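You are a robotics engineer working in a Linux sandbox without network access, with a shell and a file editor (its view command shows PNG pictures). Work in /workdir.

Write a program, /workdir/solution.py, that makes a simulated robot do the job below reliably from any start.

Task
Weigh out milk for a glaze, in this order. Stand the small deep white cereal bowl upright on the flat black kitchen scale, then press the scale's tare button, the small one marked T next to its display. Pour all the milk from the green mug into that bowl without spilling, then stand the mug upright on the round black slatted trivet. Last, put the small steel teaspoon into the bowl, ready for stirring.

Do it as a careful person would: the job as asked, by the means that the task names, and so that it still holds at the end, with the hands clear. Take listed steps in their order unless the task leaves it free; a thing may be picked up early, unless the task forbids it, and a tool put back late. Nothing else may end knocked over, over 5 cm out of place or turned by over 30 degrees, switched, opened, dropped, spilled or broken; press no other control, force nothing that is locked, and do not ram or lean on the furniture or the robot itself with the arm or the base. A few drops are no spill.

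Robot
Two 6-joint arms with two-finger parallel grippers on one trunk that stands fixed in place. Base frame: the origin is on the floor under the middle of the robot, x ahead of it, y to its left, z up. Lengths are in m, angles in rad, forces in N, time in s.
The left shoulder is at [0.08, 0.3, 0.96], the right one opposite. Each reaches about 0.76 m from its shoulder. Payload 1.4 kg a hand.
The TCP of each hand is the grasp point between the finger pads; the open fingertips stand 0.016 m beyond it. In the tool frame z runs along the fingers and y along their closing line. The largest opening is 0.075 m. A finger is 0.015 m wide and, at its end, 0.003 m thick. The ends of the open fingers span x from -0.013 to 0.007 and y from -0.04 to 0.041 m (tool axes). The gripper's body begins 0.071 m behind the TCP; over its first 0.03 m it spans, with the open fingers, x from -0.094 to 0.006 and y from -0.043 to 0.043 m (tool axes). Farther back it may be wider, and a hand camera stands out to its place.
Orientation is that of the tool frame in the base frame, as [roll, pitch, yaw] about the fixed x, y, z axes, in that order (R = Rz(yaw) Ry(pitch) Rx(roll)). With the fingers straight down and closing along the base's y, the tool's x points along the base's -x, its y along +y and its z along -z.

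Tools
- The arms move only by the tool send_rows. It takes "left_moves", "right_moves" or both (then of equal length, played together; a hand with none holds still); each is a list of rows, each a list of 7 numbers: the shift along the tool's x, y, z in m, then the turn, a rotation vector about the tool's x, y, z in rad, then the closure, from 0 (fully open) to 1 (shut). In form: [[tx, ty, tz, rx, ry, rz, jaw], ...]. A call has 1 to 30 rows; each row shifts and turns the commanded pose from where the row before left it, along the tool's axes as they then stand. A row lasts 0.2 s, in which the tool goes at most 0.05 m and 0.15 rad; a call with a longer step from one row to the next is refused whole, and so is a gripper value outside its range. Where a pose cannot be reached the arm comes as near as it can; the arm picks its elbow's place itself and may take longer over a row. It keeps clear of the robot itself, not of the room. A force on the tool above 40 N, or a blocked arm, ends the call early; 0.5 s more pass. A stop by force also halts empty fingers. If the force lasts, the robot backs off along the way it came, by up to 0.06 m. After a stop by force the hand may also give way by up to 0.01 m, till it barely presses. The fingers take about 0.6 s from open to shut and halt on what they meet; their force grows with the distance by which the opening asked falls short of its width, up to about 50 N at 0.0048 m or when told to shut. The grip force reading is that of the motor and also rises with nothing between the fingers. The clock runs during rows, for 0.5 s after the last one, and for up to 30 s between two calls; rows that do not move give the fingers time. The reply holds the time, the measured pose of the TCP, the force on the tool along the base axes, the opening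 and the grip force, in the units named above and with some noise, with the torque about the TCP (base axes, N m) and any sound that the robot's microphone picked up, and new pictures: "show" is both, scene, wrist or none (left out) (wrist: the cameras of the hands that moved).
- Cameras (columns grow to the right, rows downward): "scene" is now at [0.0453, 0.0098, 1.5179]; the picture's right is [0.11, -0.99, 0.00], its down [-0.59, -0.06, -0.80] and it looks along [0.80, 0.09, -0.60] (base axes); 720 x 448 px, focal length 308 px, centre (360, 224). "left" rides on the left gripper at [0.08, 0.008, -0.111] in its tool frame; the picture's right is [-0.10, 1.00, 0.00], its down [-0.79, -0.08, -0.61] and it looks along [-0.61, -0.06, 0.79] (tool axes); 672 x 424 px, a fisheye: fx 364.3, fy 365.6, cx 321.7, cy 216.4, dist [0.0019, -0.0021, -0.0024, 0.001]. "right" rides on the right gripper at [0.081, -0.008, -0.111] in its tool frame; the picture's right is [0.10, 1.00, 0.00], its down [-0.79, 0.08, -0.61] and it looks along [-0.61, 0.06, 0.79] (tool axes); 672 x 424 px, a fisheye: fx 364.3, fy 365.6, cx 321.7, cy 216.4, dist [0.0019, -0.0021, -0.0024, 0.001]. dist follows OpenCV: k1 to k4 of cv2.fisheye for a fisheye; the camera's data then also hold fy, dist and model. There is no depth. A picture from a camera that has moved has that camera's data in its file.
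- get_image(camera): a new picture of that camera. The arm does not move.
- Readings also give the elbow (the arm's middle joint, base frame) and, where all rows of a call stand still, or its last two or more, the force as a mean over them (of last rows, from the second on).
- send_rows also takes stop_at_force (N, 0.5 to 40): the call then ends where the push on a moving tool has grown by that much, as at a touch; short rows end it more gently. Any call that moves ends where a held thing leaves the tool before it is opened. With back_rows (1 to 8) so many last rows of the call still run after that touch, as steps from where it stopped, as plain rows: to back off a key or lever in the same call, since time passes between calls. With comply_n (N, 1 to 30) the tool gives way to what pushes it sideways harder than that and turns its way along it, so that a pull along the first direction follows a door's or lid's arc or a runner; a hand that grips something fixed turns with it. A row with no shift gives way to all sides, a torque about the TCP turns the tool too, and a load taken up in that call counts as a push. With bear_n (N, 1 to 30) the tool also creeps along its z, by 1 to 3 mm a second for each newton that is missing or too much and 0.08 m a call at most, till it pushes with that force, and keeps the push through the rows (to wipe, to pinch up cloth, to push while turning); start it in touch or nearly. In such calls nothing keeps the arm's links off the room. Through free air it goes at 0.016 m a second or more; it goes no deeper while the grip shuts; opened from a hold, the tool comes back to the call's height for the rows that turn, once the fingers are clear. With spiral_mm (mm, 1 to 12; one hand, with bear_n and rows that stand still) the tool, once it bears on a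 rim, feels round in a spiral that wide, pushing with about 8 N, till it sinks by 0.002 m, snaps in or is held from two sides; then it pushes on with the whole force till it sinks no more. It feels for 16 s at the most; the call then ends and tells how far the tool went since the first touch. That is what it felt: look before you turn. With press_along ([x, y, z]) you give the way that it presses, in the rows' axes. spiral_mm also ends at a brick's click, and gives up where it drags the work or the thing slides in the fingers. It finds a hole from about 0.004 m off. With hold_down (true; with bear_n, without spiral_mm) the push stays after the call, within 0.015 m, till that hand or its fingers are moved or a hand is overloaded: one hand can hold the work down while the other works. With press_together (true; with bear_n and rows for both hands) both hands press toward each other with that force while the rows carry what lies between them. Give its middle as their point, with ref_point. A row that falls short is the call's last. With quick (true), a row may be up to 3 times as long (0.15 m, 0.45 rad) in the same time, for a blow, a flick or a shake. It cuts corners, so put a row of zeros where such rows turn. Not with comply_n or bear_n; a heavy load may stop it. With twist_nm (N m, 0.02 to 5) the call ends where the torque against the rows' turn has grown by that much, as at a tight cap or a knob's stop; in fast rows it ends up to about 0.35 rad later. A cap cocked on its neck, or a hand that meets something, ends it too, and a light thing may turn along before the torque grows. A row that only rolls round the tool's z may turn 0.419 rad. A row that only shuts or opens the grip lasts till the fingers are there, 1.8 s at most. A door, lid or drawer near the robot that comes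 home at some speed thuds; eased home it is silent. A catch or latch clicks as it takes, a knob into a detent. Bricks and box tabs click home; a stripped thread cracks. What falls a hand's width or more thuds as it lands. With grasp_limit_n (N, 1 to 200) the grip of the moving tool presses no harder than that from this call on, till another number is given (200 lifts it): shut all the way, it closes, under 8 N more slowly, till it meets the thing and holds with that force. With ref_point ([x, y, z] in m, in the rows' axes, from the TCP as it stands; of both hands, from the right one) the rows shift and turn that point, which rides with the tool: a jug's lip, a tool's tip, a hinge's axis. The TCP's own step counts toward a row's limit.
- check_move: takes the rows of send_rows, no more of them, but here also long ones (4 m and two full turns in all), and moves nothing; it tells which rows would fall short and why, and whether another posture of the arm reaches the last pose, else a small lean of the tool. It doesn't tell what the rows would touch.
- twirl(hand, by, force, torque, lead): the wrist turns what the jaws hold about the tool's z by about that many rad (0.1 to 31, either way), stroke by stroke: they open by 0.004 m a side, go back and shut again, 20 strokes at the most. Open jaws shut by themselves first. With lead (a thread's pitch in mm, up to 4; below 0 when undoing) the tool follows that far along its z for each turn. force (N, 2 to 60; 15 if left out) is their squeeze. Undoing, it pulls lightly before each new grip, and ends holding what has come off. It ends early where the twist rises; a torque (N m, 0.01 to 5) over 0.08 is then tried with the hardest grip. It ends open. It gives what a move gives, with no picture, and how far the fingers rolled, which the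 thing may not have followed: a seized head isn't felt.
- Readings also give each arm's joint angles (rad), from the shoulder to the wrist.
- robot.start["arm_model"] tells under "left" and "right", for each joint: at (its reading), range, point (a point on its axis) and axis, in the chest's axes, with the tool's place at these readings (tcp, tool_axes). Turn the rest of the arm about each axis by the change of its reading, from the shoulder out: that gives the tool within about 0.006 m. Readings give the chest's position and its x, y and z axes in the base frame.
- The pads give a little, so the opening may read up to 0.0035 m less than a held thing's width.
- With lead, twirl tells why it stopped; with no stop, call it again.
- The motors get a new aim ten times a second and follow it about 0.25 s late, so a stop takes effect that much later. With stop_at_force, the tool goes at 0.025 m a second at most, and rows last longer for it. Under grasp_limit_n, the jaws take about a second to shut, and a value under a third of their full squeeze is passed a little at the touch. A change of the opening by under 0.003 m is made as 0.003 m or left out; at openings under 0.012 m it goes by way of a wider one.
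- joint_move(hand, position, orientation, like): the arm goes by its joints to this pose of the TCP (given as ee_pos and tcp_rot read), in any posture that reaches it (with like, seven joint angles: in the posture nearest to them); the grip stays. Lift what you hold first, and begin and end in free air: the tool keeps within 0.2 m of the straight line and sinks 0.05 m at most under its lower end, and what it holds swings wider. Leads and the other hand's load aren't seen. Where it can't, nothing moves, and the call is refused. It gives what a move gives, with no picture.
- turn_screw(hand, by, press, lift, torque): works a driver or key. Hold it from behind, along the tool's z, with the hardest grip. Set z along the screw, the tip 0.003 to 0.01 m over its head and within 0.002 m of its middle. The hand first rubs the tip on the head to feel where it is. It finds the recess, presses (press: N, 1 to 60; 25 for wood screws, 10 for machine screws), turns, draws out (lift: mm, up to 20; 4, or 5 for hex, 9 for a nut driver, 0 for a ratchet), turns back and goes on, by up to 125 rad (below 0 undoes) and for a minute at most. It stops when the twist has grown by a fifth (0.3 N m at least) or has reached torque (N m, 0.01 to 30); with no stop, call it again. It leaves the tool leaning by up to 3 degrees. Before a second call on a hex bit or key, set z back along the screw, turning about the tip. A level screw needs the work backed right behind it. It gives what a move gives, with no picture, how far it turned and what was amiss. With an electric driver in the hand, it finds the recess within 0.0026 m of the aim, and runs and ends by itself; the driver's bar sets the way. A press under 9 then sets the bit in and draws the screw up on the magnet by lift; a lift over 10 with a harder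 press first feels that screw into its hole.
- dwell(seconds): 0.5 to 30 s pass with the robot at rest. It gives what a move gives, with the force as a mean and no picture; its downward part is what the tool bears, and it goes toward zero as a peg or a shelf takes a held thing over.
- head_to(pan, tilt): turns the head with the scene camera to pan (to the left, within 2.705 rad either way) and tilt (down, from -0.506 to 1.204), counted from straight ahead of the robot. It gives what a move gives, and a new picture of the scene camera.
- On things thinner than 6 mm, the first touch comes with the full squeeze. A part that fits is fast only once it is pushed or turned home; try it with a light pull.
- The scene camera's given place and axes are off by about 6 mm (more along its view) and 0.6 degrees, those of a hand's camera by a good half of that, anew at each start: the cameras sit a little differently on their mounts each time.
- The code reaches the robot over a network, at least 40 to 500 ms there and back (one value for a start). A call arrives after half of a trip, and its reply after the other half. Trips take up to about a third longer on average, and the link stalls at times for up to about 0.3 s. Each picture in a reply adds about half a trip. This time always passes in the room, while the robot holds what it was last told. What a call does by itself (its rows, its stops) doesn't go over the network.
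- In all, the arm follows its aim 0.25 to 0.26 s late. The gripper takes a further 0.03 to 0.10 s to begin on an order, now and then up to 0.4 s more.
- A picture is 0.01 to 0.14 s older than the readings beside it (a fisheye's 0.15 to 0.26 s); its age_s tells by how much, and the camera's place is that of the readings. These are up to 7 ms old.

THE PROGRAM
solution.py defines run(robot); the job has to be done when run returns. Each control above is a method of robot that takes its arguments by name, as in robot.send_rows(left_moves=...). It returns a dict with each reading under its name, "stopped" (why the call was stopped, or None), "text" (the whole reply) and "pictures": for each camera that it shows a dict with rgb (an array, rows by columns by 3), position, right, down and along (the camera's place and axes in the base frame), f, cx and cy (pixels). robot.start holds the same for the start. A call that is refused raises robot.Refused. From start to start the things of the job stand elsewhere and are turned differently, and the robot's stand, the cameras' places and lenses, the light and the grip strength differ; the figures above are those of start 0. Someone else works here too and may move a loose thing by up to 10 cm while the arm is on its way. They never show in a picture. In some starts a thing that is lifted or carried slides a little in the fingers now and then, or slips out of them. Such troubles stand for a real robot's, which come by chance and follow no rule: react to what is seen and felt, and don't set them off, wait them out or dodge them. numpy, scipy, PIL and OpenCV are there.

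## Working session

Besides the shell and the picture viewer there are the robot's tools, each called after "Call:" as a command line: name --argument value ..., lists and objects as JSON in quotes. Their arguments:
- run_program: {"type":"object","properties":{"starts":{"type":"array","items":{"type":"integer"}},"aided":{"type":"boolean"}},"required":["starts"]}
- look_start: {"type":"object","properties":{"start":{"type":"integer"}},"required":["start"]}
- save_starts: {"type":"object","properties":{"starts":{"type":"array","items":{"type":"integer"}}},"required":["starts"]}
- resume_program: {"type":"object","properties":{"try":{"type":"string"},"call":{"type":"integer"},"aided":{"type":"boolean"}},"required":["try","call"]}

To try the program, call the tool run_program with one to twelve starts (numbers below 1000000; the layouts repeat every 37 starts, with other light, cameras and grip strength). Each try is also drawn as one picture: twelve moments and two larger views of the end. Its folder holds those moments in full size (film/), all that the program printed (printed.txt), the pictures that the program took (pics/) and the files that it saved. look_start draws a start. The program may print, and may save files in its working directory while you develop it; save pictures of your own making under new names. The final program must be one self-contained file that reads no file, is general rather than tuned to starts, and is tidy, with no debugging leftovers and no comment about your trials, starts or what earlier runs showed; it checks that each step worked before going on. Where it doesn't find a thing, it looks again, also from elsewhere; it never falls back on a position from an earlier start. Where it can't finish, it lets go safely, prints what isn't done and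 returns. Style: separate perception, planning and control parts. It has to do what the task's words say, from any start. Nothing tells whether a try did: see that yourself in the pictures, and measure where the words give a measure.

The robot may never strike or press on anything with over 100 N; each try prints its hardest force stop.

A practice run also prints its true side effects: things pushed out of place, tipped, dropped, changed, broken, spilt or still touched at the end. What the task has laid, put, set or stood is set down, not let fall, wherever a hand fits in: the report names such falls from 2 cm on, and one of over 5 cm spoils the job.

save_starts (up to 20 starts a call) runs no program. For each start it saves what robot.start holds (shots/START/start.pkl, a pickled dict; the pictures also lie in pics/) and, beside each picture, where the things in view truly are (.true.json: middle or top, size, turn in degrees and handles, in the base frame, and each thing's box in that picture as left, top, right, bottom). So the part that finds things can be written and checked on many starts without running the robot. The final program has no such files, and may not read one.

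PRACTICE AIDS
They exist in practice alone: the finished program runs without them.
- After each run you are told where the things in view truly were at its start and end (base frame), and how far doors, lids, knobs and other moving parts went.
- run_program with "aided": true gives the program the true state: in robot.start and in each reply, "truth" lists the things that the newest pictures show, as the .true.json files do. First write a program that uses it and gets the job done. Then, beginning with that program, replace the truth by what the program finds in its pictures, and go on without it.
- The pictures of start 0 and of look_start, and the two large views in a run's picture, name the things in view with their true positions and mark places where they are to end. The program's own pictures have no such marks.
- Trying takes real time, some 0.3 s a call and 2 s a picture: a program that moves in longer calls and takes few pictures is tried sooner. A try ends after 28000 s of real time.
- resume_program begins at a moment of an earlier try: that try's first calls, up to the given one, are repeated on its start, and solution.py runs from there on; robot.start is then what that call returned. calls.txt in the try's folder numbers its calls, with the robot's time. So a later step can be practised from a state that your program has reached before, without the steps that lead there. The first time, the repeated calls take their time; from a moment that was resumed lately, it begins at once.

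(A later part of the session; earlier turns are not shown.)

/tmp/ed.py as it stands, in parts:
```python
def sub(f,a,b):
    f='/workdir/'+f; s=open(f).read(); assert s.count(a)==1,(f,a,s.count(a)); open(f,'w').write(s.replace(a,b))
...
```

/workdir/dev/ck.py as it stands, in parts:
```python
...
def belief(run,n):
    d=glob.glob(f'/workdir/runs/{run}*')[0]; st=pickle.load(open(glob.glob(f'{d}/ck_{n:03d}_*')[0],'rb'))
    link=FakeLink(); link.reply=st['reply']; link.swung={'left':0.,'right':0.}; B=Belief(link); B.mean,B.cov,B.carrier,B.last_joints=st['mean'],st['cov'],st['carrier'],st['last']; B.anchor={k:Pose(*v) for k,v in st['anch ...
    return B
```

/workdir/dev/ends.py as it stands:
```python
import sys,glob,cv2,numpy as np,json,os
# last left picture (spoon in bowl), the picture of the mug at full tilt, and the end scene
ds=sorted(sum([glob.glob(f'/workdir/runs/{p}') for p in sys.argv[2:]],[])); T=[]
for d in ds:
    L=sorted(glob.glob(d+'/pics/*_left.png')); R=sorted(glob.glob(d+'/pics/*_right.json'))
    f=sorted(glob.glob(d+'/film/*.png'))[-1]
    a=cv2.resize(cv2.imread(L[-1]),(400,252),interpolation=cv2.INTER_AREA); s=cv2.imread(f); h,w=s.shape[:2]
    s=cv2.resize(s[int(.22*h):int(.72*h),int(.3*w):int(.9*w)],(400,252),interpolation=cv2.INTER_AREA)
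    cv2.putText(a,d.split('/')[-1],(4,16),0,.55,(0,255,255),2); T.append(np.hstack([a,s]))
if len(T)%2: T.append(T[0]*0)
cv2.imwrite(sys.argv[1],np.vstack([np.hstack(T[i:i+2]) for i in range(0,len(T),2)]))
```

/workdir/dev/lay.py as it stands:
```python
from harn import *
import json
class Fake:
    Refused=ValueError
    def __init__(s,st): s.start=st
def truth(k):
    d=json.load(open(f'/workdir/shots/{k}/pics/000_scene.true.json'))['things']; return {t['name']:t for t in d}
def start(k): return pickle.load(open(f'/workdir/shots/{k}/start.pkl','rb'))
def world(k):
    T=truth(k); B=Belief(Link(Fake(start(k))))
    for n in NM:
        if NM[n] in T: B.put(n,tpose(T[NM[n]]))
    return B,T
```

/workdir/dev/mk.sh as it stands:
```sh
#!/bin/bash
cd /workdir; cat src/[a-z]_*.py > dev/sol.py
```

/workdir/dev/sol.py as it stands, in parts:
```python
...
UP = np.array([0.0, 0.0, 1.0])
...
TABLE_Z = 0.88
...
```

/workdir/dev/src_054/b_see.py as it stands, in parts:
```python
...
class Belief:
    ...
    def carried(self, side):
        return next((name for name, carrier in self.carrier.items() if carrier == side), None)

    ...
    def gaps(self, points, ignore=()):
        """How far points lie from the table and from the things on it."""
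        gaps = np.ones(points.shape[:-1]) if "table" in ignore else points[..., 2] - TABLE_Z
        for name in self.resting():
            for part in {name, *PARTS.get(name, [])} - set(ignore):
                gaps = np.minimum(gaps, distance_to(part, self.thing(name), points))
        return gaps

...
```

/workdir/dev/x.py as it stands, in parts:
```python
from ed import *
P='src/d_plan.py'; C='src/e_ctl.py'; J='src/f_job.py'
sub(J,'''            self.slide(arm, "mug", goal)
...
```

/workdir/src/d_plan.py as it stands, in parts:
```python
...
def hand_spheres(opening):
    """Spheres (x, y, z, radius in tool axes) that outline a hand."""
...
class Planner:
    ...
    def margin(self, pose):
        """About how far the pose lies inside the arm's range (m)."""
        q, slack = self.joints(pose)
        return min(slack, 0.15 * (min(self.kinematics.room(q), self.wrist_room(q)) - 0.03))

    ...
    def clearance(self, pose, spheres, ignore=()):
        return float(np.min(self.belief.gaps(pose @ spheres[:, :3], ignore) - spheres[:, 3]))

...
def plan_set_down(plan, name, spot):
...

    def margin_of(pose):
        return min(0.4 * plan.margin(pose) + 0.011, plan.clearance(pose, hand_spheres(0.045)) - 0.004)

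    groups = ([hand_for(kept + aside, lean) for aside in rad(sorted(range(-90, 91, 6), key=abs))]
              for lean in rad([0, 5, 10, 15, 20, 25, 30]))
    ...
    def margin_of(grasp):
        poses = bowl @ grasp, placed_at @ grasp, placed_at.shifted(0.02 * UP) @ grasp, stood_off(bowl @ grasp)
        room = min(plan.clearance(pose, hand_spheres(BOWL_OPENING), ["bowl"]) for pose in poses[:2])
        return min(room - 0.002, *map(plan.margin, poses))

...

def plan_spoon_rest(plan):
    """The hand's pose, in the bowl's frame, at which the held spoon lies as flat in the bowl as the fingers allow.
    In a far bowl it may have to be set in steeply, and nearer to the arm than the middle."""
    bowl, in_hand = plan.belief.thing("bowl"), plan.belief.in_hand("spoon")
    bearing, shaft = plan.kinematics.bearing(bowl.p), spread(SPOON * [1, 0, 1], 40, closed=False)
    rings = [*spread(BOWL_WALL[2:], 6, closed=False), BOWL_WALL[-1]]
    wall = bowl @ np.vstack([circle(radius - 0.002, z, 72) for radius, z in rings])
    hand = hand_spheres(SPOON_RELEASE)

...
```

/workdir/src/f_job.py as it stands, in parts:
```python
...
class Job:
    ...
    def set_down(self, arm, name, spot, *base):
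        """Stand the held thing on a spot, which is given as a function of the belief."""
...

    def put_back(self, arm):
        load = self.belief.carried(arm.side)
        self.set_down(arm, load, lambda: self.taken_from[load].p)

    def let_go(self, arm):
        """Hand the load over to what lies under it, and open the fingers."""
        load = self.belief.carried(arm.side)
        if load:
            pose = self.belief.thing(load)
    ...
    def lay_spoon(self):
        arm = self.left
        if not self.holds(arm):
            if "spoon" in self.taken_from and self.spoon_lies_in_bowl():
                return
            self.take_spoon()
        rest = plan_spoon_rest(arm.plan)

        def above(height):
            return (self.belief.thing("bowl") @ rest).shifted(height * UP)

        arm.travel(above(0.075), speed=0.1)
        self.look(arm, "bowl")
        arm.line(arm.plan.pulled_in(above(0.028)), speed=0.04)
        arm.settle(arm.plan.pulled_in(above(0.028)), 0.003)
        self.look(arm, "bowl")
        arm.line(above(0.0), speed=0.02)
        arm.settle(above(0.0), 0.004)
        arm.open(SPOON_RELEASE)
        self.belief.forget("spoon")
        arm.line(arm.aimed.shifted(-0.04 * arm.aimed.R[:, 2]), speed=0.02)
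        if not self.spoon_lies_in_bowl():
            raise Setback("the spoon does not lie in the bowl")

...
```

Call:
resume_program --try "055_start219" --call 290 --aided true

```text
start 219: the program ran to its end; ended at 711 s after 66 calls; force stops 0; side effects: none; picture: runs/059_start219/film.png
truly, at the start (base frame, m): cereal bowl middle [0.686, 0.4, 0.914], turned -69.0 degrees; kitchen scale middle [0.696, 0.1, 0.889], turned -90.0 degrees; kitchen scale tare button middle [0.61, 0.045, 0.899], slid to -0.0 (shut 0.0, open 0.002); mug middle [0.81, -0.092, 0.927], turned 12.0 degrees; trivet middle [0.61, -0.199, 0.889], turned 93.0 degrees; teaspoon middle [0.556, 0.18, 0.887], turned 90.0 degrees
truly, at the end (base frame, m): cereal bowl middle [0.702, 0.09, 0.932], turned -92.0 degrees; kitchen scale middle [0.696, 0.1, 0.889], turned -90.0 degrees; kitchen scale tare button middle [0.61, 0.045, 0.899], slid to -0.0 (shut 0.0, open 0.002); mug middle [0.59, -0.203, 0.945], turned -167.0 degrees; trivet middle [0.61, -0.199, 0.889], turned 93.0 degrees; teaspoon middle [0.558, 0.143, 0.887], turned 81.0 degrees
truly, parts that move: kitchen scale tare button slides from 0 (shut) to 2 (open) mm: -0 at the start, -0 to 1.6 on the way, -0 at the end; cutlery drawer slides from 0 (shut) to 400 (open) mm: 0 at the start, 0 to 0 on the way, 0 at the end
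[317] Setback: there is no way to lay the spoon into the bowl.
[318] Setback: there is no way to lay the spoon into the bowl.
[319] Setback: there is no way to lay the spoon into the bowl.
[320] Setback: there is no way to lay the spoon into the bowl.
[321] Setback: there is no way to lay the spoon into the bowl.
[322] Setback: there is no way to lay the spoon into the bowl.
[323] Setback: there is no way to lay the spoon into the bowl.
[324] Setback: there is no way to lay the spoon into the bowl.
[327] Setback: there is no way to set the spoon down.
[330] Setback: there is no way to set the spoon down.
[333] Setback: there is no way to set the spoon down.
[336] Setback: there is no way to set the spoon down.
[339] Setback: there is no way to set the spoon down.
[342] Setback: there is no way to set the spoon down.
[345] Setback: there is no way to set the spoon down.
[348] Setback: there is no way to set the spoon down.
[356] Not done: put the teaspoon into the bowl.
[356   711] cpu 35
```

```bash
cd /workdir && cut -c1-220 runs/059_start219/trace.txt | head -60; ls runs/059_start219 | head -60
```

```text
[290     0] ===== lay_spoon
[290     0] view left bowl 50 -20 70
[293   573]  left {'scale': 1.0, 'trivet': 0.6, 'bowl': 1.0, 'mug': 0.85} hand [0.2, 0.2, 1.0] 0.1 | scale [2.0, -5.3] -0.1 bowl [2.5, -5.2] mug [1.0, -4.8] -3.5 trivet [1.3, -4.3] spoon [2.7, -7.7] -1.0
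[293   573] steel_in_bowl 0.0 (0.0s)
[293   573] view left bowl 50 20 -70
[296   582]  left {'scale': 1.0, 'bowl': 1.0} hand [-0.4, -0.4, 0.0] 0.1 | scale [2.0, -5.3] -0.1 bowl [2.5, -5.1] mug [1.0, -4.8] -3.5 trivet [1.3, -4.3] spoon [2.7, -7.7] -1.0
[296   582] steel_in_bowl 0.0 (0.0s)
[298   587] take_spoon
[298   587]  survey spoon bowl
[299   589]   scene {'scale': 0.78, 'trivet': 0.88, 'bowl': 0.94, 'mug': 0.6} | scale [2.0, -5.3] -0.1 bowl [2.5, -5.1] mug [1.0, -4.8] -3.5 trivet [1.3, -4.2] spoon [2.7, -7.7] -1.0
[299   589]   locate spoon True [598.4, 140.4, 898.0] 124.0 0.07 | scale [2.0, -5.3] -0.1 bowl [2.5, -5.1] mug [1.0, -4.8] -3.5 trivet [1.3, -4.2] spoon [27.4, -4.6] 31.0
[299   589]  plan_spoon_grasp pitch 61.0 near finger up -8.0 lean -27.7 (0.8s)
[302   595]  left {'scale': 0.99, 'bowl': 1.0} hand [0.8, -0.2, -0.3] 0.1 | scale [1.9, -5.3] -0.1 bowl [2.4, -5.2] mug [0.9, -4.9] -3.5 trivet [1.2, -4.3] spoon [27.4, -4.6] 31.0
[302   595]  locate spoon True [572.3, 143.0, 880.0] 93.0 0.85 | scale [1.9, -5.3] -0.1 bowl [2.4, -5.2] mug [0.9, -4.9] -3.5 trivet [1.2, -4.3] spoon [1.3, -2.0] 0.0
[302   595]  plan_spoon_grasp pitch 56.0 near finger up -32.0 lean 10.2 (2.4s)
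[306   604]  left {'scale': 1.0, 'bowl': 1.0} hand [-0.6, -1.0, -0.9] 0.2 | scale [1.8, -5.3] -0.0 bowl [2.3, -5.2] mug [0.8, -4.9] -3.5 trivet [1.1, -4.3] spoon [1.3, -2.0] 0.0
[306   604]  locate spoon True [570.8, 144.3, 880.0] 94.0 0.77 | scale [1.8, -5.3] -0.0 bowl [2.3, -5.2] mug [0.8, -4.9] -3.5 trivet [1.1, -4.3] spoon [-0.2, -0.7] 1.0
[306   604]  plan_spoon_grasp pitch 48.5 near finger up -32.0 lean -23.5 (2.4s)
[315   623]  lift left spoon 0.0
[315   623]   tip in spoon frame [4.9, -3.0, 7.2] force [-7.0, 2.9, 6.7] 18
[317   627]   lag left [-2.8, -3.0, -12.1] [0.4, 0.9, 0.7, -0.4, 0.4, -0.3] lead [0.5, -0.0, -0.2, -0.1, 0.6, -0.6]
[317   627]   true (61, 0.886)
[317   627]   -> opening 1.5 weight 0.0
Setback: there is no way to lay the spoon into the bowl.
[317   627] recover
[317   627]  survey
[318   631]   scene {'scale': 0.74, 'trivet': 0.88, 'bowl': 0.95, 'mug': 0.62} | scale [1.8, -5.3] -0.0 bowl [2.3, -5.2] mug [0.8, -4.9] -3.5 trivet [1.1, -4.3] spoon* [-1.2, 1.9, -0.6] tilt 2.8
[318   631] ===== lay_spoon
Setback: there is no way to lay the spoon into the bowl.
[318   631] recover
[318   631]  survey
[319   636]   scene {'scale': 0.73, 'trivet': 0.9, 'bowl': 0.95, 'mug': 0.61} | scale [1.8, -5.3] -0.0 bowl [2.3, -5.2] mug [0.9, -4.8] -3.5 trivet [1.1, -4.3] spoon* [-1.0, 1.5, -1.0] tilt 2.9
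[319   636] ===== lay_spoon
Setback: there is no way to lay the spoon into the bowl.
[319   636] recover
[319   636]  survey
[320   640]   scene {'scale': 0.73, 'trivet': 0.92, 'bowl': 0.95, 'mug': 0.57} | scale [1.8, -5.3] -0.0 bowl [2.3, -5.2] mug [0.9, -4.8] -3.5 trivet [1.1, -4.2] spoon* [-0.8, 1.3, -0.4] tilt 2.8
[320   640] ===== lay_spoon
Setback: there is no way to lay the spoon into the bowl.
[320   640] recover
[320   640]  survey
[321   645]   scene {'scale': 0.74, 'trivet': 0.9, 'bowl': 0.95, 'mug': 0.65} | scale [1.8, -5.3] -0.0 bowl [2.3, -5.3] mug [0.9, -4.8] -3.5 trivet [1.1, -4.2] spoon* [-0.6, 1.2, -0.8] tilt 2.7
[321   645] ===== lay_spoon
Setback: there is no way to lay the spoon into the bowl.
[321   645] recover
[321   645]  survey
[322   650]   scene {'scale': 0.73, 'trivet': 0.9, 'bowl': 0.95, 'mug': 0.67} | scale [1.8, -5.3] -0.0 bowl [2.3, -5.3] mug [0.9, -4.8] -3.5 trivet [1.1, -4.2] spoon* [-0.4, 1.3, -0.4] tilt 2.7
[322   650] ===== lay_spoon
Setback: there is no way to lay the spoon into the bowl.
[322   650] recover
[322   650]  survey
[323   655]   scene {'scale': 0.73, 'trivet': 0.9, 'bowl': 0.95, 'mug': 0.62} | scale [1.8, -5.3] -0.0 bowl [2.3, -5.3] mug [0.9, -4.8] -3.5 trivet [1.1, -4.2] spoon* [-0.3, 1.3, -1.0] tilt 2.6
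[323   655] ===== lay_spoon
Setback: there is no way to lay the spoon into the bowl.
[323   655] recover
[323   655]  survey
[324   660]   scene {'scale': 0.74, 'trivet': 0.9, 'bowl': 0.95, 'mug': 0.61} | scale [1.8, -5.3] -0.0 bowl [2.3, -5.3] mug [0.9, -4.7] -3.5 trivet [1.1, -4.1] spoon* [-0.1, 2.2, -0.2] tilt 2.6
[324   660] ===== lay_spoon
Setback: there is no way to lay the spoon into the bowl.
[324   660] recover
calls.txt
ck_290_lay_spoon.pkl
ck_318_lay_spoon.pkl
ck_319_lay_spoon.pkl
ck_320_lay_spoon.pkl
ck_321_lay_spoon.pkl
ck_322_lay_spoon.pkl
ck_323_lay_spoon.pkl
ck_324_lay_spoon.pkl
film
film.png
log.pkl
ov_293.jpg
ov_296.jpg
ov_299.jpg
ov_302.jpg
ov_306.jpg
ov_318.jpg
ov_319.jpg
ov_320.jpg
ov_321.jpg
ov_322.jpg
ov_323.jpg
ov_324.jpg
ov_325.jpg
ov_327.jpg
ov_328.jpg
ov_330.jpg
ov_331.jpg
ov_333.jpg
ov_334.jpg
ov_336.jpg
ov_337.jpg
ov_339.jpg
ov_340.jpg
ov_342.jpg
ov_343.jpg
ov_345.jpg
ov_346.jpg
ov_348.jpg
ov_356.jpg
pics
printed.txt
solution.py
trace.txt
```

```bash
cd /workdir && python dev/mont.py /tmp/m.png 2 1.0 runs/059_start219/ov_299.jpg runs/059_start219/ov_302.jpg runs/059_start219/ov_306.jpg runs/059_start219/ov_325.jpg; grep -n "" runs/059_start219/calls.txt | sed -n 300,322p | cut -c1-200; cat src/c_find.py
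```

```text
300:300 593.3 s send_rows
301:301 594.7 s dwell
302:302 595.1 s get_image
303:303 601.0 s send_rows
304:304 602.4 s send_rows
305:305 603.9 s dwell
306:306 604.2 s get_image
307:307 608.8 s send_rows
308:308 611.7 s send_rows
309:309 613.1 s send_rows
310:310 615.0 s send_rows
311:311 616.8 s send_rows
312:312 618.3 s send_rows
313:313 619.7 s send_rows
314:314 621.2 s send_rows
315:315 622.6 s send_rows
316:316 624.1 s send_rows
317:317 626.8 s send_rows
318:318 631.3 s head_to
319:319 635.9 s head_to
320:320 640.5 s head_to
321:321 645.1 s head_to
322:322 649.9 s head_to


SCOOP_AT = 0.047
SPOON_REACH = 0.73
SPOON_SCORE = 0.5


def spoon_maps(belief, picture, near):
    """Two maps of what is no wider than the spoon and stands out, as steel from the wood or as bright from
    the scale's plate. The second leaves out the display, which does not speak against a spoon."""
    box = np.ones((int(0.034 * picture.camera.pixels_per_metre(near)) | 1,) * 2, np.uint8)
    on_wood, dark, bright = (cv2.morphologyEx(picture.maps[kind], cv2.MORPH_TOPHAT, box)
                             for kind in ("steel", "dark", "bright"))
    if picture.source == "scene":
        # From afar the thin handle may show merely as dark, and much that is in view is not the wooden top.
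        ground = picture.maps["steel"] - on_wood
        on_wood = np.maximum(on_wood, 1.2 * dark) * (ground < np.percentile(ground, 10) + 0.33)
    scales = [belief.thing("scale")] if belief.knows("scale") else []
    plate = picture.covered(pose @ rounded_rectangle(SCALE_W, SCALE_D, 0.019, SCALE_H) for pose in scales)
    face = rounded_rectangle(DISPLAY_W + 0.004, DISPLAY_D + 0.004, 0.001, 0.0) + DISPLAY_AT
    display = picture.covered(pose @ face for pose in scales)
    things = picture.covered(belief.thing(name) @ (1.04 * skin(name)) for name in ("trivet", "bowl", "mug")
                             if belief.knows(name))
    narrow = np.clip((np.where(plate, 0.45 * bright, on_wood) - 0.1) / 0.19, 0, 1) * picture.free * (1 - things)
    return narrow, narrow * (1 - display)


def spoon_scores(maps, camera, places, yaws):
    """For each pose, how well both the handle and the scoop are filled, with nothing round them."""
    gap = max(0.005, 3.5 / camera.pixels_per_metre(places.mean(0)))

    def lines(x, shares, wider=0.0):
        half, z = np.interp(x, SPOON[:, 0], SPOON[:, 1]), np.interp(x, SPOON[:, 0], SPOON[:, 2])
        return np.vstack([np.column_stack([x, share * (half + wider), z]) for share in shares])

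    def filled(image, *points):
        return sample(image, camera.project(placed(np.vstack(points), places, yaws)), cv2.BORDER_CONSTANT).mean(1)

    inside, outside = maps
    stem, scoop, beyond = np.linspace(-0.067, 0.02, 14), np.linspace(0.034, 0.062, 6), np.linspace(0.07, 0.085, 4) + gap
    handle = (filled(inside, lines(stem, (-0.5, 0, 0.5))) - 0.4 * filled(outside, lines(-beyond, [0]))
              - 1.5 * filled(outside, lines(stem[:-1], (-1, 1), gap), lines(stem[:-1], (-1, 1), gap + 0.005)))
    head = (filled(inside, lines(scoop, (-0.9, -0.4, 0.4, 0.9)))
            - 1.5 * filled(outside, lines(scoop, (-1, 1), gap), lines(beyond, [0])))
    return 0.7 * np.minimum(handle, head) + 0.15 * (handle + head)


def find_spoon(belief, picture, region):
    """The pose of the teaspoon whose scoop lies within a region, or None. Round patches suggest where the
    scoop is. What lies far beyond the arm's reach does not count."""
    camera, grid = picture.camera, table_grid(region, 0.003)
    grid[..., 2] = belief.height_under(grid)
    maps = spoon_maps(belief, picture, grid.mean((0, 1)))
    narrow = sample(maps[0], camera.project(grid + 0.01 * UP), cv2.BORDER_CONSTANT)
    patches = cv2.GaussianBlur(narrow, (0, 0), 2.5) - cv2.GaussianBlur(narrow, (0, 0), 7)
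    in_reach = grid[..., 0] < SPOON_REACH + SCOOP_AT
    peaks = in_reach & (patches > 0.1) & (patches == cv2.dilate(patches, np.ones((5, 5))))
    centres = grid[peaks][np.argsort(-patches[peaks])]

    def best_near(guess, step, yaw_step, yaw_count):
        _, centre, yaw = guess
        steps = np.array(list(product(range(-2, 3), range(-2, 3), range(-yaw_count, yaw_count + 1))))
        yaws, centres = yaw + yaw_step * steps[:, 2], centre + step * steps * [1, 1, 0]
        places = centres - SCOOP_AT * np.column_stack([np.cos(yaws), np.sin(yaws), 0 * yaws])
        scores = spoon_scores(maps, camera, places, yaws) - (places[:, 0] > SPOON_REACH)
        k = np.argmax(scores)
        return scores[k], centres[k], yaws[k]

    guesses = [best_near((0.0, centre, 0.0), 0.004, rad(4), 45) for centre in centres[:25]]
    guesses = [best_near(best_near(guess, 0.002, rad(1.5), 4), 0.0007, rad(0.5), 3)
               for guess in sorted(guesses, key=lambda guess: -guess[0])[:5]]
    score, centre, yaw = max(guesses, key=lambda guess: guess[0], default=(0.0, None, None))
    if score < SPOON_SCORE:
        return None
    middle = centre - SCOOP_AT * heading(yaw)
    return upright(np.r_[middle[:2], belief.height_under(middle)], yaw)


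def steel_in_bowl(belief, picture):
    """The share of the white bowl's mouth through which something thin and dark shows."""
    steps = np.arange(-0.062, 0.0621, 0.001)
    grid = np.stack(np.meshgrid(steps, steps, [BOWL_H]), axis=-1)[:, :, 0]
    values, seen = picture.values("bright", belief.thing("bowl") @ grid)
    inside = seen & (np.hypot(grid[..., 0], grid[..., 1]) < 0.058)
    strokes = cv2.morphologyEx(np.where(inside, values, values.min()), cv2.MORPH_BLACKHAT, np.ones((25, 25), np.uint8))
    return float(np.sum(inside & (strokes > 0.15)) / max(inside.sum(), 1))


HANDLE_YAWS = rad(np.arange(-180, 180, 2))


def handle_votes(belief, picture):
    """For each way that the mug may face, how well the picture shows a handle there: as green
    where it would stand out from the mug, and as a lighter band where it would lie before it."""
    mug, eye = belief.thing("mug"), picture.camera.pose.p
    points = mug @ placed(spread(MUG_HANDLE, 14, closed=False), np.zeros((1, 3)), HANDLE_YAWS - mug.yaw)
    glaze, seen = picture.values("glaze", points)
    stands_out = seen & belief.unhidden(points, eye, ("mug", "bowl"), behind=0.12)
    before = seen & ~stands_out & belief.unhidden(points, eye, ("mug", "bowl")) & (points[..., 2] > mug.p[2] + 0.05)
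    aside = 0.011 * unit(np.cross(UP, mug.p - eye))
    left, middle, right = (picture.values("bright", points + k * aside)[0] for k in (-1, 0, 1))
    band = np.clip((middle - np.maximum(left, right)) / 0.1, -0.3, 1) * (glaze > 0)
    return (np.clip(glaze / 0.12, -1, 1) * stands_out + (band - 0.2) * before).sum(1)


def handle_yaw(votes):
    """The way that the mug faces, by the votes of its pictures, or None if they do not tell."""
    weights = np.exp(0.5 * (votes - votes.max()))
    mean = weights @ np.exp(1j * HANDLE_YAWS) / weights.sum()
    return float(np.angle(mean)) if votes.max() > -2 and abs(mean) > 0.99 else None


def display_width(belief, picture):
    """The share of the scale's display that its text spans, or None if the display is not in plain view."""
    xs, ys = np.linspace(-0.45, 0.45, 91), np.linspace(-0.33, 0.33, 16)
    grid = np.stack(np.meshgrid(xs * DISPLAY_W, ys * DISPLAY_D, [0.0]), axis=-1)[:, :, 0]
    points = belief.thing("scale") @ (grid + DISPLAY_AT)
    values, seen = picture.values("bright", points)
    seen &= belief.unhidden(points, picture.camera.pose.p, ("mug", "bowl"))
    strokes = cv2.morphologyEx(values, cv2.MORPH_BLACKHAT, np.ones((1, 17), np.uint8))
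    ink = np.sort(strokes, axis=0)[-2]
    width = float(np.ptp(xs[ink >= 0.35 * ink.max()]))
    return width if seen.all() and ink.max() > 0.12 and width > 0.38 else None
```

View /tmp/m.png

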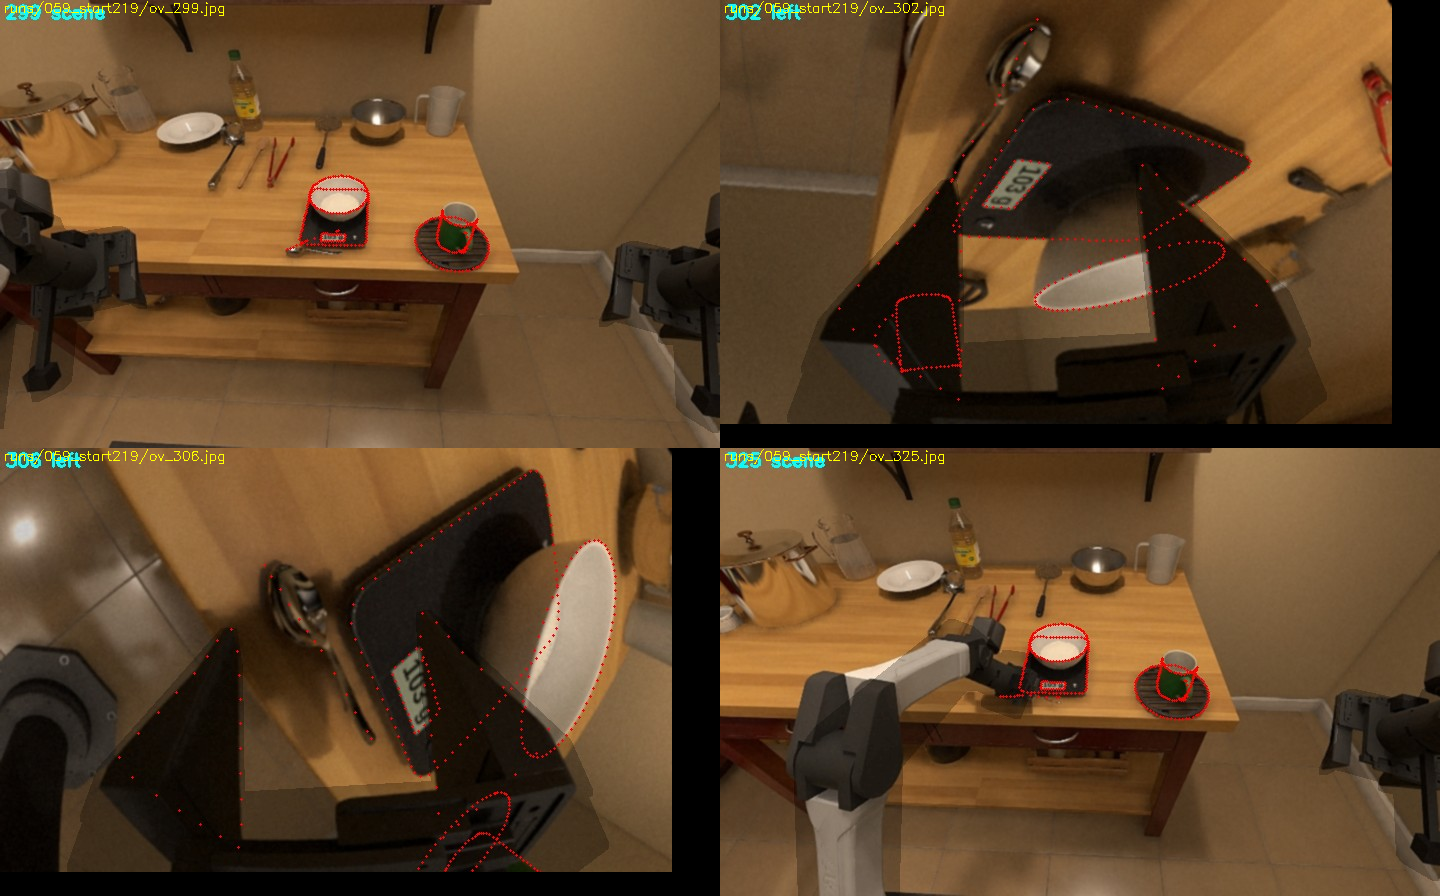

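```bash
cd /workdir && grep -n "def gaps" -A16 src/b_see.py && grep -n "def height_under" -A12 src/b_see.py && grep -n "def put" -A16 src/b_see.py && cd dev && python - <<'P'
from ed import *
sub('src/d_plan.py','''    def margin_of(pose):
        return min(0.4 * plan.margin(pose) + 0.011, plan.clearance(pose, hand_spheres(0.045)) - 0.004)
''','''    def margin_of(pose):
        room = plan.clearance(pose, hand_spheres(0.045), ["table"] if name == "spoon" else [])
        return min(0.4 * plan.margin(pose) + 0.011, room - 0.004)
''')
sub('src/d_plan.py','''def plan_spoon_rest(plan):''','''def roomy_spot(belief, start, end):
    """The first place on the table, on the way from one place to another, with room all round a spoon."""
    places = np.linspace(start, end, 13) * [1, 1, 0] + TABLE_Z * UP
    return places[np.argmax(np.minimum(belief.gaps(places + 0.01 * UP, ["table", "spoon"]), 0.1))]


def plan_spoon_rest(plan):''')
sub('src/f_job.py','''    def put_back(self, arm):
        load = self.belief.carried(arm.side)
        self.set_down(arm, load, lambda: self.taken_from[load].p)
''','''    def put_back(self, arm):
        """Set a load down where it was taken. A spoon that was hemmed in there goes toward the bowl's old place."""
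        load = self.belief.carried(arm.side)
        spot = self.taken_from[load].p
        if load == "spoon" and "bowl" in self.taken_from:
            spot = roomy_spot(self.belief, spot, self.taken_from["bowl"].p)
        self.set_down(arm, load, lambda: spot)
''')
sub('src/f_job.py','''        rest = plan_spoon_rest(arm.plan)

''','''        try:
            rest = plan_spoon_rest(arm.plan)
        except Setback:
            self.put_back(arm)
            raise

''')
P
cd ..; awk 'length>120' src/*.py; bash dev/build.sh "RESUME='/workdir/runs/059_start219/ck_318_lay_spoon.pkl'"
```

```text
290:    def gaps(self, points, ignore=()):
291-        """How far points lie from the table and from the things on it."""
292-        gaps = np.ones(points.shape[:-1]) if "table" in ignore else points[..., 2] - TABLE_Z
293-        for name in self.resting():
294-            for part in {name, *PARTS.get(name, [])} - set(ignore):
295-                gaps = np.minimum(gaps, distance_to(part, self.thing(name), points))
296-        return gaps
297-
298-    def unhidden(self, points, eye, names, behind=0.0):
299-        """Whether the line of sight to each point, drawn on behind it, misses these things."""
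300-        toward = (eye - points) / np.linalg.norm(eye - points, axis=-1, keepdims=True)
301-        rays = points[..., None, :] + np.arange(-behind, 0.2, 0.006)[:, None] * toward[..., None, :]
302-        clear = np.ones(points.shape[:-1], bool)
303-        for name in filter(self.knows, names):
304-            clear &= distance_to(name, self.thing(name), rays).min(-1) > 0.003
305-        return clear
306-
281:    def height_under(self, points):
282-        """The height of what things at these points would stand on."""
283-        heights = np.full(points.shape[:-1], TABLE_Z)
284-        for name, height in (("scale", SCALE_H), ("trivet", TRIVET_H)):
285-            if self.knows(name):
286-                inside = distance_to(name, self.thing(name), points * [1, 1, 0] + (TABLE_Z + height / 2) * UP) < 0
287-                heights = np.where(inside, TABLE_Z + height, heights)
288-        return heights
289-
290-    def gaps(self, points, ignore=()):
291-        """How far points lie from the table and from the things on it."""
292-        gaps = np.ones(points.shape[:-1]) if "table" in ignore else points[..., 2] - TABLE_Z
293-        for name in self.resting():
263:    def put(self, name, pose, carrier=None):
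264-        """Start a thing's estimate afresh: standing, leaning or in a hand."""
265-        block = self.block[name]
266-        spreads = self.LEANING if pose.tilt > 0.01 else self.RESTING + [0, 0, 0.2 * (name == "scale"), 0, 0, 0]
267-        self.forget(name)
268-        if carrier:
269-            self.carrier[name], pose, spreads = carrier, self.hand(carrier).inverse() @ pose, self.HELD
270-        self.anchor[name] = pose
271-        self.mean[block] = self.cov[block, :] = self.cov[:, block] = 0
272-        self.cov[block, block] = np.diag(spreads ** 2)
273-
274-    def forget(self, name):
275-        self.anchor.pop(name, None)
276-        self.carrier.pop(name, None)
277-
278-    def turn_to(self, name, yaw):
279-        self.anchor[name] = self.anchor[name] @ upright(np.zeros(3), yaw - self.thing(name).yaw)
```

Call:
resume_program --try "059_start219" --call 318 --aided true

```text
start 219: the program ran to its end; ended at 758 s after 61 calls; force stops 0; side effects: none; picture: runs/060_start219/film.png
truly, at the start (base frame, m): cereal bowl middle [0.686, 0.4, 0.914], turned -69.0 degrees; kitchen scale middle [0.696, 0.1, 0.889], turned -90.0 degrees; kitchen scale tare button middle [0.61, 0.045, 0.899], slid to -0.0 (shut 0.0, open 0.002); mug middle [0.81, -0.092, 0.927], turned 12.0 degrees; trivet middle [0.61, -0.199, 0.889], turned 93.0 degrees; teaspoon middle [0.556, 0.18, 0.887], turned 90.0 degrees
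truly, at the end (base frame, m): cereal bowl middle [0.702, 0.09, 0.932], turned -92.0 degrees; kitchen scale middle [0.696, 0.1, 0.889], turned -90.0 degrees; kitchen scale tare button middle [0.61, 0.045, 0.899], slid to -0.0 (shut 0.0, open 0.002); mug middle [0.59, -0.203, 0.945], turned -167.0 degrees; trivet middle [0.61, -0.199, 0.889], turned 93.0 degrees; teaspoon middle [0.703, 0.06, 0.946], turned 94.0 degrees
truly, parts that move: kitchen scale tare button slides from 0 (shut) to 2 (open) mm: -0 at the start, -0 to -0 on the way, -0 at the end; cutlery drawer slides from 0 (shut) to 400 (open) mm: 0 at the start, 0 to 0 on the way, 0 at the end
[333] Setback: there is no way to lay the spoon into the bowl.
[379   758] cpu 11
```

```bash
cd /workdir && cut -c1-230 runs/060_start219/trace.txt; python dev/ends.py /tmp/m.png '060_*'
```

```text
[318     0] ===== lay_spoon
[318     0] set_down left spoon f
[320   636]  left {'scale': 0.98, 'mug': 0.85} hand [0.0, 1.5, -0.2] 0.2 | scale [1.6, -5.2] -0.0 bowl [2.1, -5.2] mug [0.6, -4.8] -3.5 trivet [1.0, -4.2] spoon* [-1.3, 2.5, -1.4] tilt 2.7
[320   636]  plan_set_down pitch 47.3 lean 0.0 slide 0.0 (0.0s)
[322   642]  lag left [4.6, 0.5, 10.5] [-0.0, -0.7, 0.1, -1.4, -0.1, -0.0] lead [-0.1, 1.0, -0.5, 0.4, 0.4, 0.2]
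[323   644]  lag left [5.5, -1.3, 10.4] [0.1, -0.4, -0.8, -0.7, 0.0, -0.0] lead [-0.1, 0.9, 0.7, -0.6, 0.4, 0.3]
[325   646]  left {'scale': 1.0} hand [0.5, 0.2, 1.4] 0.3 | scale [1.4, -5.1] -0.0 bowl [1.9, -5.1] mug [0.5, -4.7] -3.5 trivet [0.8, -4.2] spoon* [-2.1, 2.3, -2.3] tilt 2.0
[325   646]  plan_set_down pitch 47.3 lean 0.0 slide 0.0 (0.0s)
[326   648]  lag left [5.2, -0.9, 6.1] [0.1, -0.6, 0.7, -1.9, -0.2, -0.0] lead [0.0, 0.9, 0.7, -0.6, 0.4, -0.4]
[327   650]  lag left [10.0, -0.5, 14.7] [0.1, -0.8, -0.1, -2.5, -0.2, -0.1] lead [0.0, 0.9, 0.7, -0.6, 0.4, -0.3]
[328   652]  lag left [10.8, -0.2, 12.9] [0.1, -0.9, 0.7, -3.3, -0.2, -1.0] lead [0.0, 0.9, 0.7, -0.5, 0.4, -0.4]
[329   654]  withdraw left
Setback: there is no way to lay the spoon into the bowl.
[333   664] recover
[333   664]  survey
[334   665]   scene {'scale': 0.74, 'trivet': 0.87, 'bowl': 0.94, 'mug': 0.64} | scale [1.4, -5.1] -0.0 bowl [1.9, -5.1] mug [0.5, -4.7] -3.5 trivet [0.8, -4.1] spoon [1.8, 3.8] 21.0
[334   665] ===== lay_spoon
[334   665] view left bowl 50 -20 70
[337   672]  left {'scale': 1.0, 'trivet': 0.62, 'bowl': 1.0, 'mug': 0.83} hand [-0.1, 0.2, 0.8] 0.1 | scale [1.4, -5.1] -0.0 bowl [1.9, -5.1] mug [0.4, -4.7] -3.5 trivet [0.8, -4.2] spoon [1.8, 3.8] 21.0
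[337   672] steel_in_bowl 0.0 (0.0s)
[337   672] view left bowl 50 20 -70
[340   680]  left {'scale': 1.0, 'bowl': 1.0} hand [-0.3, -0.4, -0.0] 0.1 | scale [1.4, -5.1] -0.0 bowl [2.0, -5.0] mug [0.4, -4.7] -3.5 trivet [0.8, -4.1] spoon [1.8, 3.8] 21.0
[340   680] steel_in_bowl 0.0 (0.0s)
[342   686] take_spoon
[342   686]  survey spoon bowl
[343   687]   scene {'scale': 0.76, 'trivet': 0.88, 'bowl': 0.94, 'mug': 0.6} | scale [1.4, -5.1] -0.0 bowl [2.0, -5.0] mug [0.4, -4.7] -3.5 trivet [0.8, -4.1] spoon [1.8, 3.8] 21.0
[343   687]   locate spoon True [664.6, 270.8, 880.0] 89.0 0.94 | scale [1.4, -5.1] -0.0 bowl [2.0, -5.0] mug [0.4, -4.7] -3.5 trivet [0.8, -4.1] spoon [-1.4, -6.2] 1.0
[343   687]  plan_spoon_grasp pitch 59.7 near finger up -28.0 lean 10.6 (0.7s)
[346   695]  left {} hand [0.0, 0.0, 0.0] 0.0 | scale [1.4, -5.1] -0.0 bowl [2.0, -5.0] mug [0.4, -4.7] -3.5 trivet [0.8, -4.1] spoon [-1.4, -6.2] 1.0
[346   695]  locate spoon False  | 
[346   695]  locate spoon False  | 
[349   698]  left {} hand [0.0, 0.0, 0.0] 0.0 | scale [1.4, -5.1] -0.0 bowl [2.0, -5.0] mug [0.4, -4.7] -3.5 trivet [0.8, -4.1] spoon [-1.4, -6.2] 1.0
[349   698]  locate spoon True [665.9, 273.4, 880.0] 88.5 0.70 | scale [1.4, -5.1] -0.0 bowl [2.0, -5.0] mug [0.4, -4.7] -3.5 trivet [0.8, -4.1] spoon [-0.1, -3.6] 0.5
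[349   698]  plan_spoon_grasp pitch 59.7 near finger up -28.0 lean 10.6 (0.6s)
[355   711]  lag left [-0.1, -0.0, 8.8] [0.1, -0.9, 0.3, 0.1, 0.4, 0.0] lead [0.2, -0.4, 0.6, -0.5, -0.3, 0.2]
[359   717]  lift left spoon 0.0
[359   717]   tip in spoon frame [12.4, -5.3, 9.2] force [5.8, -2.8, 6.8] 13
[360   718]   grip 0.0 -> 2.1
[361   721]   lag left [-1.4, 0.4, -16.0] [0.0, 0.9, 1.2, -0.7, -0.2, -0.3] lead [-0.1, 0.1, 0.1, -0.1, -0.6, -0.4]
[361   721]   true (66, 0.883)
[361   721]   -> opening 2.1 weight 0.0
[361   721] plan_spoon_rest pitch 30.0 slope 51.1 (3.6s)
[366   734] left {'trivet': 0.63, 'bowl': 0.92, 'mug': 0.85} hand [0.5, -0.0, 0.9] 0.3 | scale [1.3, -5.0] -0.0 bowl [1.9, -5.0] mug [0.2, -4.7] -3.5 trivet [0.7, -4.1] spoon* [-2.3, -5.4, -1.5] tilt 54.5
[367   734] scene {'scale': 0.83, 'trivet': 0.9, 'bowl': 0.91, 'mug': 0.58} | scale [1.3, -5.0] -0.0 bowl [1.9, -5.0] mug [0.2, -4.7] -3.5 trivet [0.7, -4.1] spoon* [-2.3, -5.3, -1.5] tilt 54.5
[370   739] left {'trivet': 0.55, 'bowl': 1.0, 'mug': 0.86} hand [-0.1, 0.0, -0.4] 0.1 | scale [1.3, -5.0] -0.0 bowl [1.9, -5.0] mug [0.2, -4.7] -3.5 trivet [0.7, -4.1] spoon* [-2.0, -4.9, -1.9] tilt 54.7
[371   739] scene {'scale': 0.77, 'trivet': 0.87, 'mug': 0.61} | scale [1.3, -5.0] -0.0 bowl [1.9, -5.0] mug [0.2, -4.7] -3.5 trivet [0.7, -4.1] spoon* [-2.0, -4.9, -1.9] tilt 54.7
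[374   747] view left bowl 50 -20 70
[377   751]  left {'scale': 0.98, 'trivet': 0.85, 'bowl': 0.96, 'mug': 0.71} hand [0.1, 0.2, 0.1] 0.2 | scale [1.3, -5.0] -0.0 bowl [1.9, -5.0] mug [0.2, -4.6] -3.5 trivet [0.7, -4.1]
[377   751] steel_in_bowl 0.08977154232628685 (0.0s)
[379   758] cpu 11
```

View /tmp/m.png

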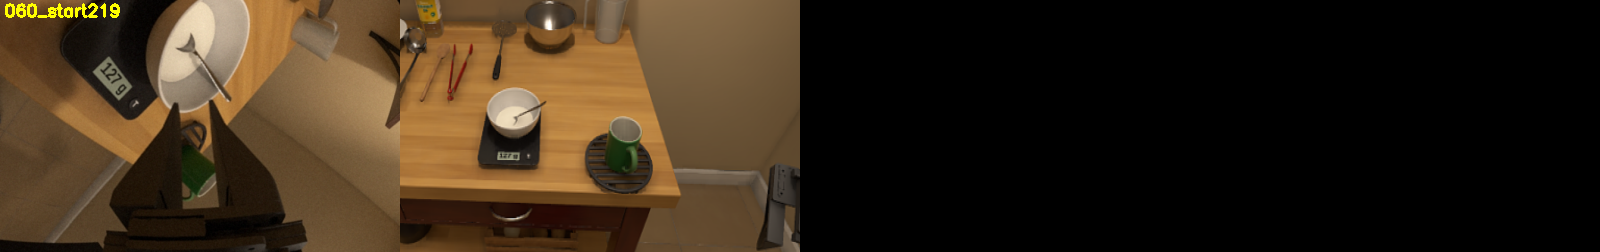

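```bash
cd /workdir && cp -r src dev/src_060 && bash dev/mk.sh && cd dev && (OMP_NUM_THREADS=1 python t_plan.py $(seq 0 18) > /tmp/p1.txt & OMP_NUM_THREADS=1 python t_plan.py $(seq 19 36) > /tmp/p2.txt; wait); cat /tmp/p1.txt /tmp/p2.txt
```

```text
0 bowl pitch 43 left -6 r 0.757 12/0/-80 12/20/-90 -3/30/-90 T(28/5,-100,74) HANDLE 0 27 sp 8.0 slope 55.8 7s
1 bowl pitch 37 left -6 r 0.74 12/0/-80 14/0/-80 11/30/-90 T(28/5,-120,35) HANDLE 0 35 sp 8.0 slope 55.8 5s
2 bowl pitch 37 left -6 r 0.719 14/0/-110 13/0/-90 12/0/-80 T(15/0,-40,100) T(28/5,-70,25) HANDLE 0 35 sp 11.9 slope 55.6 8s
3 bowl pitch 55 left -6 r 0.654 14/0/-110 13/0/-90 13/0/-90 T(28/5,-40,25) HANDLE 0 35 sp 8.0 slope 38.1 2s
4 bowl pitch 37 left -6 r 0.717 14/0/-110 13/0/-90 14/0/-80 T(22/5,-60,50) HANDLE 0 35 sp -4.0 slope 56.9 5s
5 bowl pitch 49 left -6 r 0.74 12/0/-80 14/0/-80 11/30/-90 HANDLE 0 24 sp 8.0 slope 42.9 3s
6 bowl pitch 49 left -6 r 0.757 12/0/-80 11/20/-90 -4/30/-90 T(28/5,-50,49) HANDLE 0 30 sp 8.0 slope 49.3 5s
7 bowl pitch 49 left -6 r 0.74 12/0/-80 14/0/-80 11/30/-90 HANDLE 0 27 sp -8.0 slope 44.1 3s
8 bowl pitch 43 left -6 r 0.74 12/0/-80 14/0/-80 11/30/-90 T(28/5,-20,111) T(28/5,-100,35) HANDLE 0 35 sp 4.0 slope 50.4 6s
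9 bowl pitch 49 left -6 r 0.74 12/0/-80 14/0/-80 11/30/-90 HANDLE 0 27 sp 4.0 slope 43.3 3s
10 bowl pitch 55 left -6 r 0.71 14/0/-110 13/0/-90 14/0/-80 HANDLE 0 35 sp 0.0 slope 37.6 2s
11 bowl pitch 55 left -6 r 0.763 12/0/-80 13/30/-90 -9/30/-90 T(17/5,80,111) HANDLE 0 27 sp -4.0 slope 38.1 3s
12 bowl pitch 37 left -6 r 0.697 14/0/-110 13/0/-90 13/0/-90 T(28/5,120,100) HANDLE 0 27 sp 8.0 slope 53.4 6s
13 bowl pitch 37 left -6 r 0.722 14/0/-110 13/0/-90 9/0/-80 T(28/5,-120,0) HANDLE 0 27 sp 4.0 slope 56.9 5s
14 bowl pitch 55 left -6 r 0.74 12/0/-80 14/0/-80 11/30/-90 T(28/5,60,55) T(28/5,90,0) HANDLE 0 27 sp 0.0 slope 43.5 6s
15 bowl pitch 49 left -6 r 0.74 12/0/-80 14/0/-80 11/30/-90 T(28/5,-90,158) HANDLE 0 35 sp 0.0 slope 49.7 6s
16 bowl pitch 43 left -6 r 0.74 12/0/-80 14/0/-80 11/30/-90 T(17/5,-100,167) HANDLE 0 35 sp 8.0 slope 46.8 6s
17 bowl pitch 55 left -6 r 0.769 12/0/-80 11/30/-90 -11/20/-70 T(22/5,-100,0) HANDLE 0 27 sp -8.0 slope 37.1 3s
18 bowl pitch 43 left -6 r 0.746 12/0/-80 12/0/-80 7/30/-90 T(22/5,60,49) T(28/5,70,35) HANDLE 0 27 sp 11.9 slope 56.9 9s
19 bowl pitch 49 left -6 r 0.74 12/0/-80 14/0/-80 11/30/-90 T(13/-13,50,158) HANDLE 0 24 sp 0.0 slope 40.8 3s
20 bowl pitch 55 left -6 r 0.744 12/0/-80 13/0/-80 8/30/-90 HANDLE 0 27 sp 4.0 slope 40.8 2s
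21 bowl pitch 49 left -6 r 0.753 12/0/-80 13/20/-90 -0/30/-90 T(28/5,-30,75) T(28/5,-100,55) HANDLE 0 27 sp 8.0 slope 46.8 5s
22 bowl pitch 49 left -6 r 0.681 14/0/-110 13/0/-90 13/0/-90 T(22/5,-120,90) HANDLE 0 27 sp 4.0 slope 43.3 3s
23 bowl pitch 49 left -6 r 0.74 12/0/-80 14/0/-80 11/30/-90 T(28/5,-100,111) HANDLE 0 35 sp 11.9 slope 50.4 5s
24 bowl pitch 37 left -6 r 0.705 14/0/-110 13/0/-90 13/0/-90 HANDLE 0 27 sp 8.0 slope 53.8 4s
25 bowl pitch 49 left -6 r 0.74 12/0/-80 14/0/-80 11/30/-90 T(28/5,60,0) HANDLE 0 27 sp 4.0 slope 46.8 3s
26 bowl pitch 55 left -6 r 0.719 14/0/-110 13/0/-90 12/0/-80 T(17/5,-60,74) HANDLE 0 35 sp 4.0 slope 44.1 4s
27 bowl pitch 55 left -6 r 0.74 12/0/-80 14/0/-80 11/30/-90 HANDLE 0 27 sp 0.0 slope 43.5 2s
28 bowl pitch 37 left -6 r 0.74 12/0/-80 14/0/-80 11/30/-90 HANDLE 0 27 sp 15.8 slope 56.9 5s
29 bowl pitch 49 left -6 r 0.754 12/0/-80 13/20/-90 -1/30/-90 HANDLE 0 27 sp 8.0 slope 49.3 4s
30 bowl pitch 43 left -6 r 0.771 12/0/-80 9/30/-90 -13/20/-70 T(15/0,-30,50) HANDLE 0 27 sp 0.0 slope 46.8 5s
31 bowl pitch 55 left -6 r 0.705 14/0/-110 13/0/-90 13/0/-90 T(28/5,-50,0) HANDLE 0 35 sp 0.0 slope 37.6 2s
32 bowl pitch 43 left -6 r 0.76 12/0/-80 8/20/-90 -7/30/-90 HANDLE 0 35 sp 0.0 slope 46.8 3s
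33 bowl pitch 43 left -6 r 0.74 12/0/-80 14/0/-80 11/30/-90 T(22/5,-110,35) HANDLE 0 35 sp 11.9 slope 50.4 5s
34 bowl pitch 43 left -6 r 0.74 12/0/-80 14/0/-80 11/30/-90 T(15/0,50,90) T(28/5,80,111) HANDLE 0 27 sp 11.9 slope 50.4 6s
35 bowl pitch 49 left -6 r 0.75 12/0/-80 8/0/-80 3/30/-90 HANDLE 0 27 sp 8.0 slope 46.8 3s
36 bowl pitch 26 right -6 r 0.719 14/0/-110 13/0/-90 11/0/-80 T(15/0,40,167) T(28/5,100,24) HANDLE 0 27 sp -15.8 slope 54.7 6s
```

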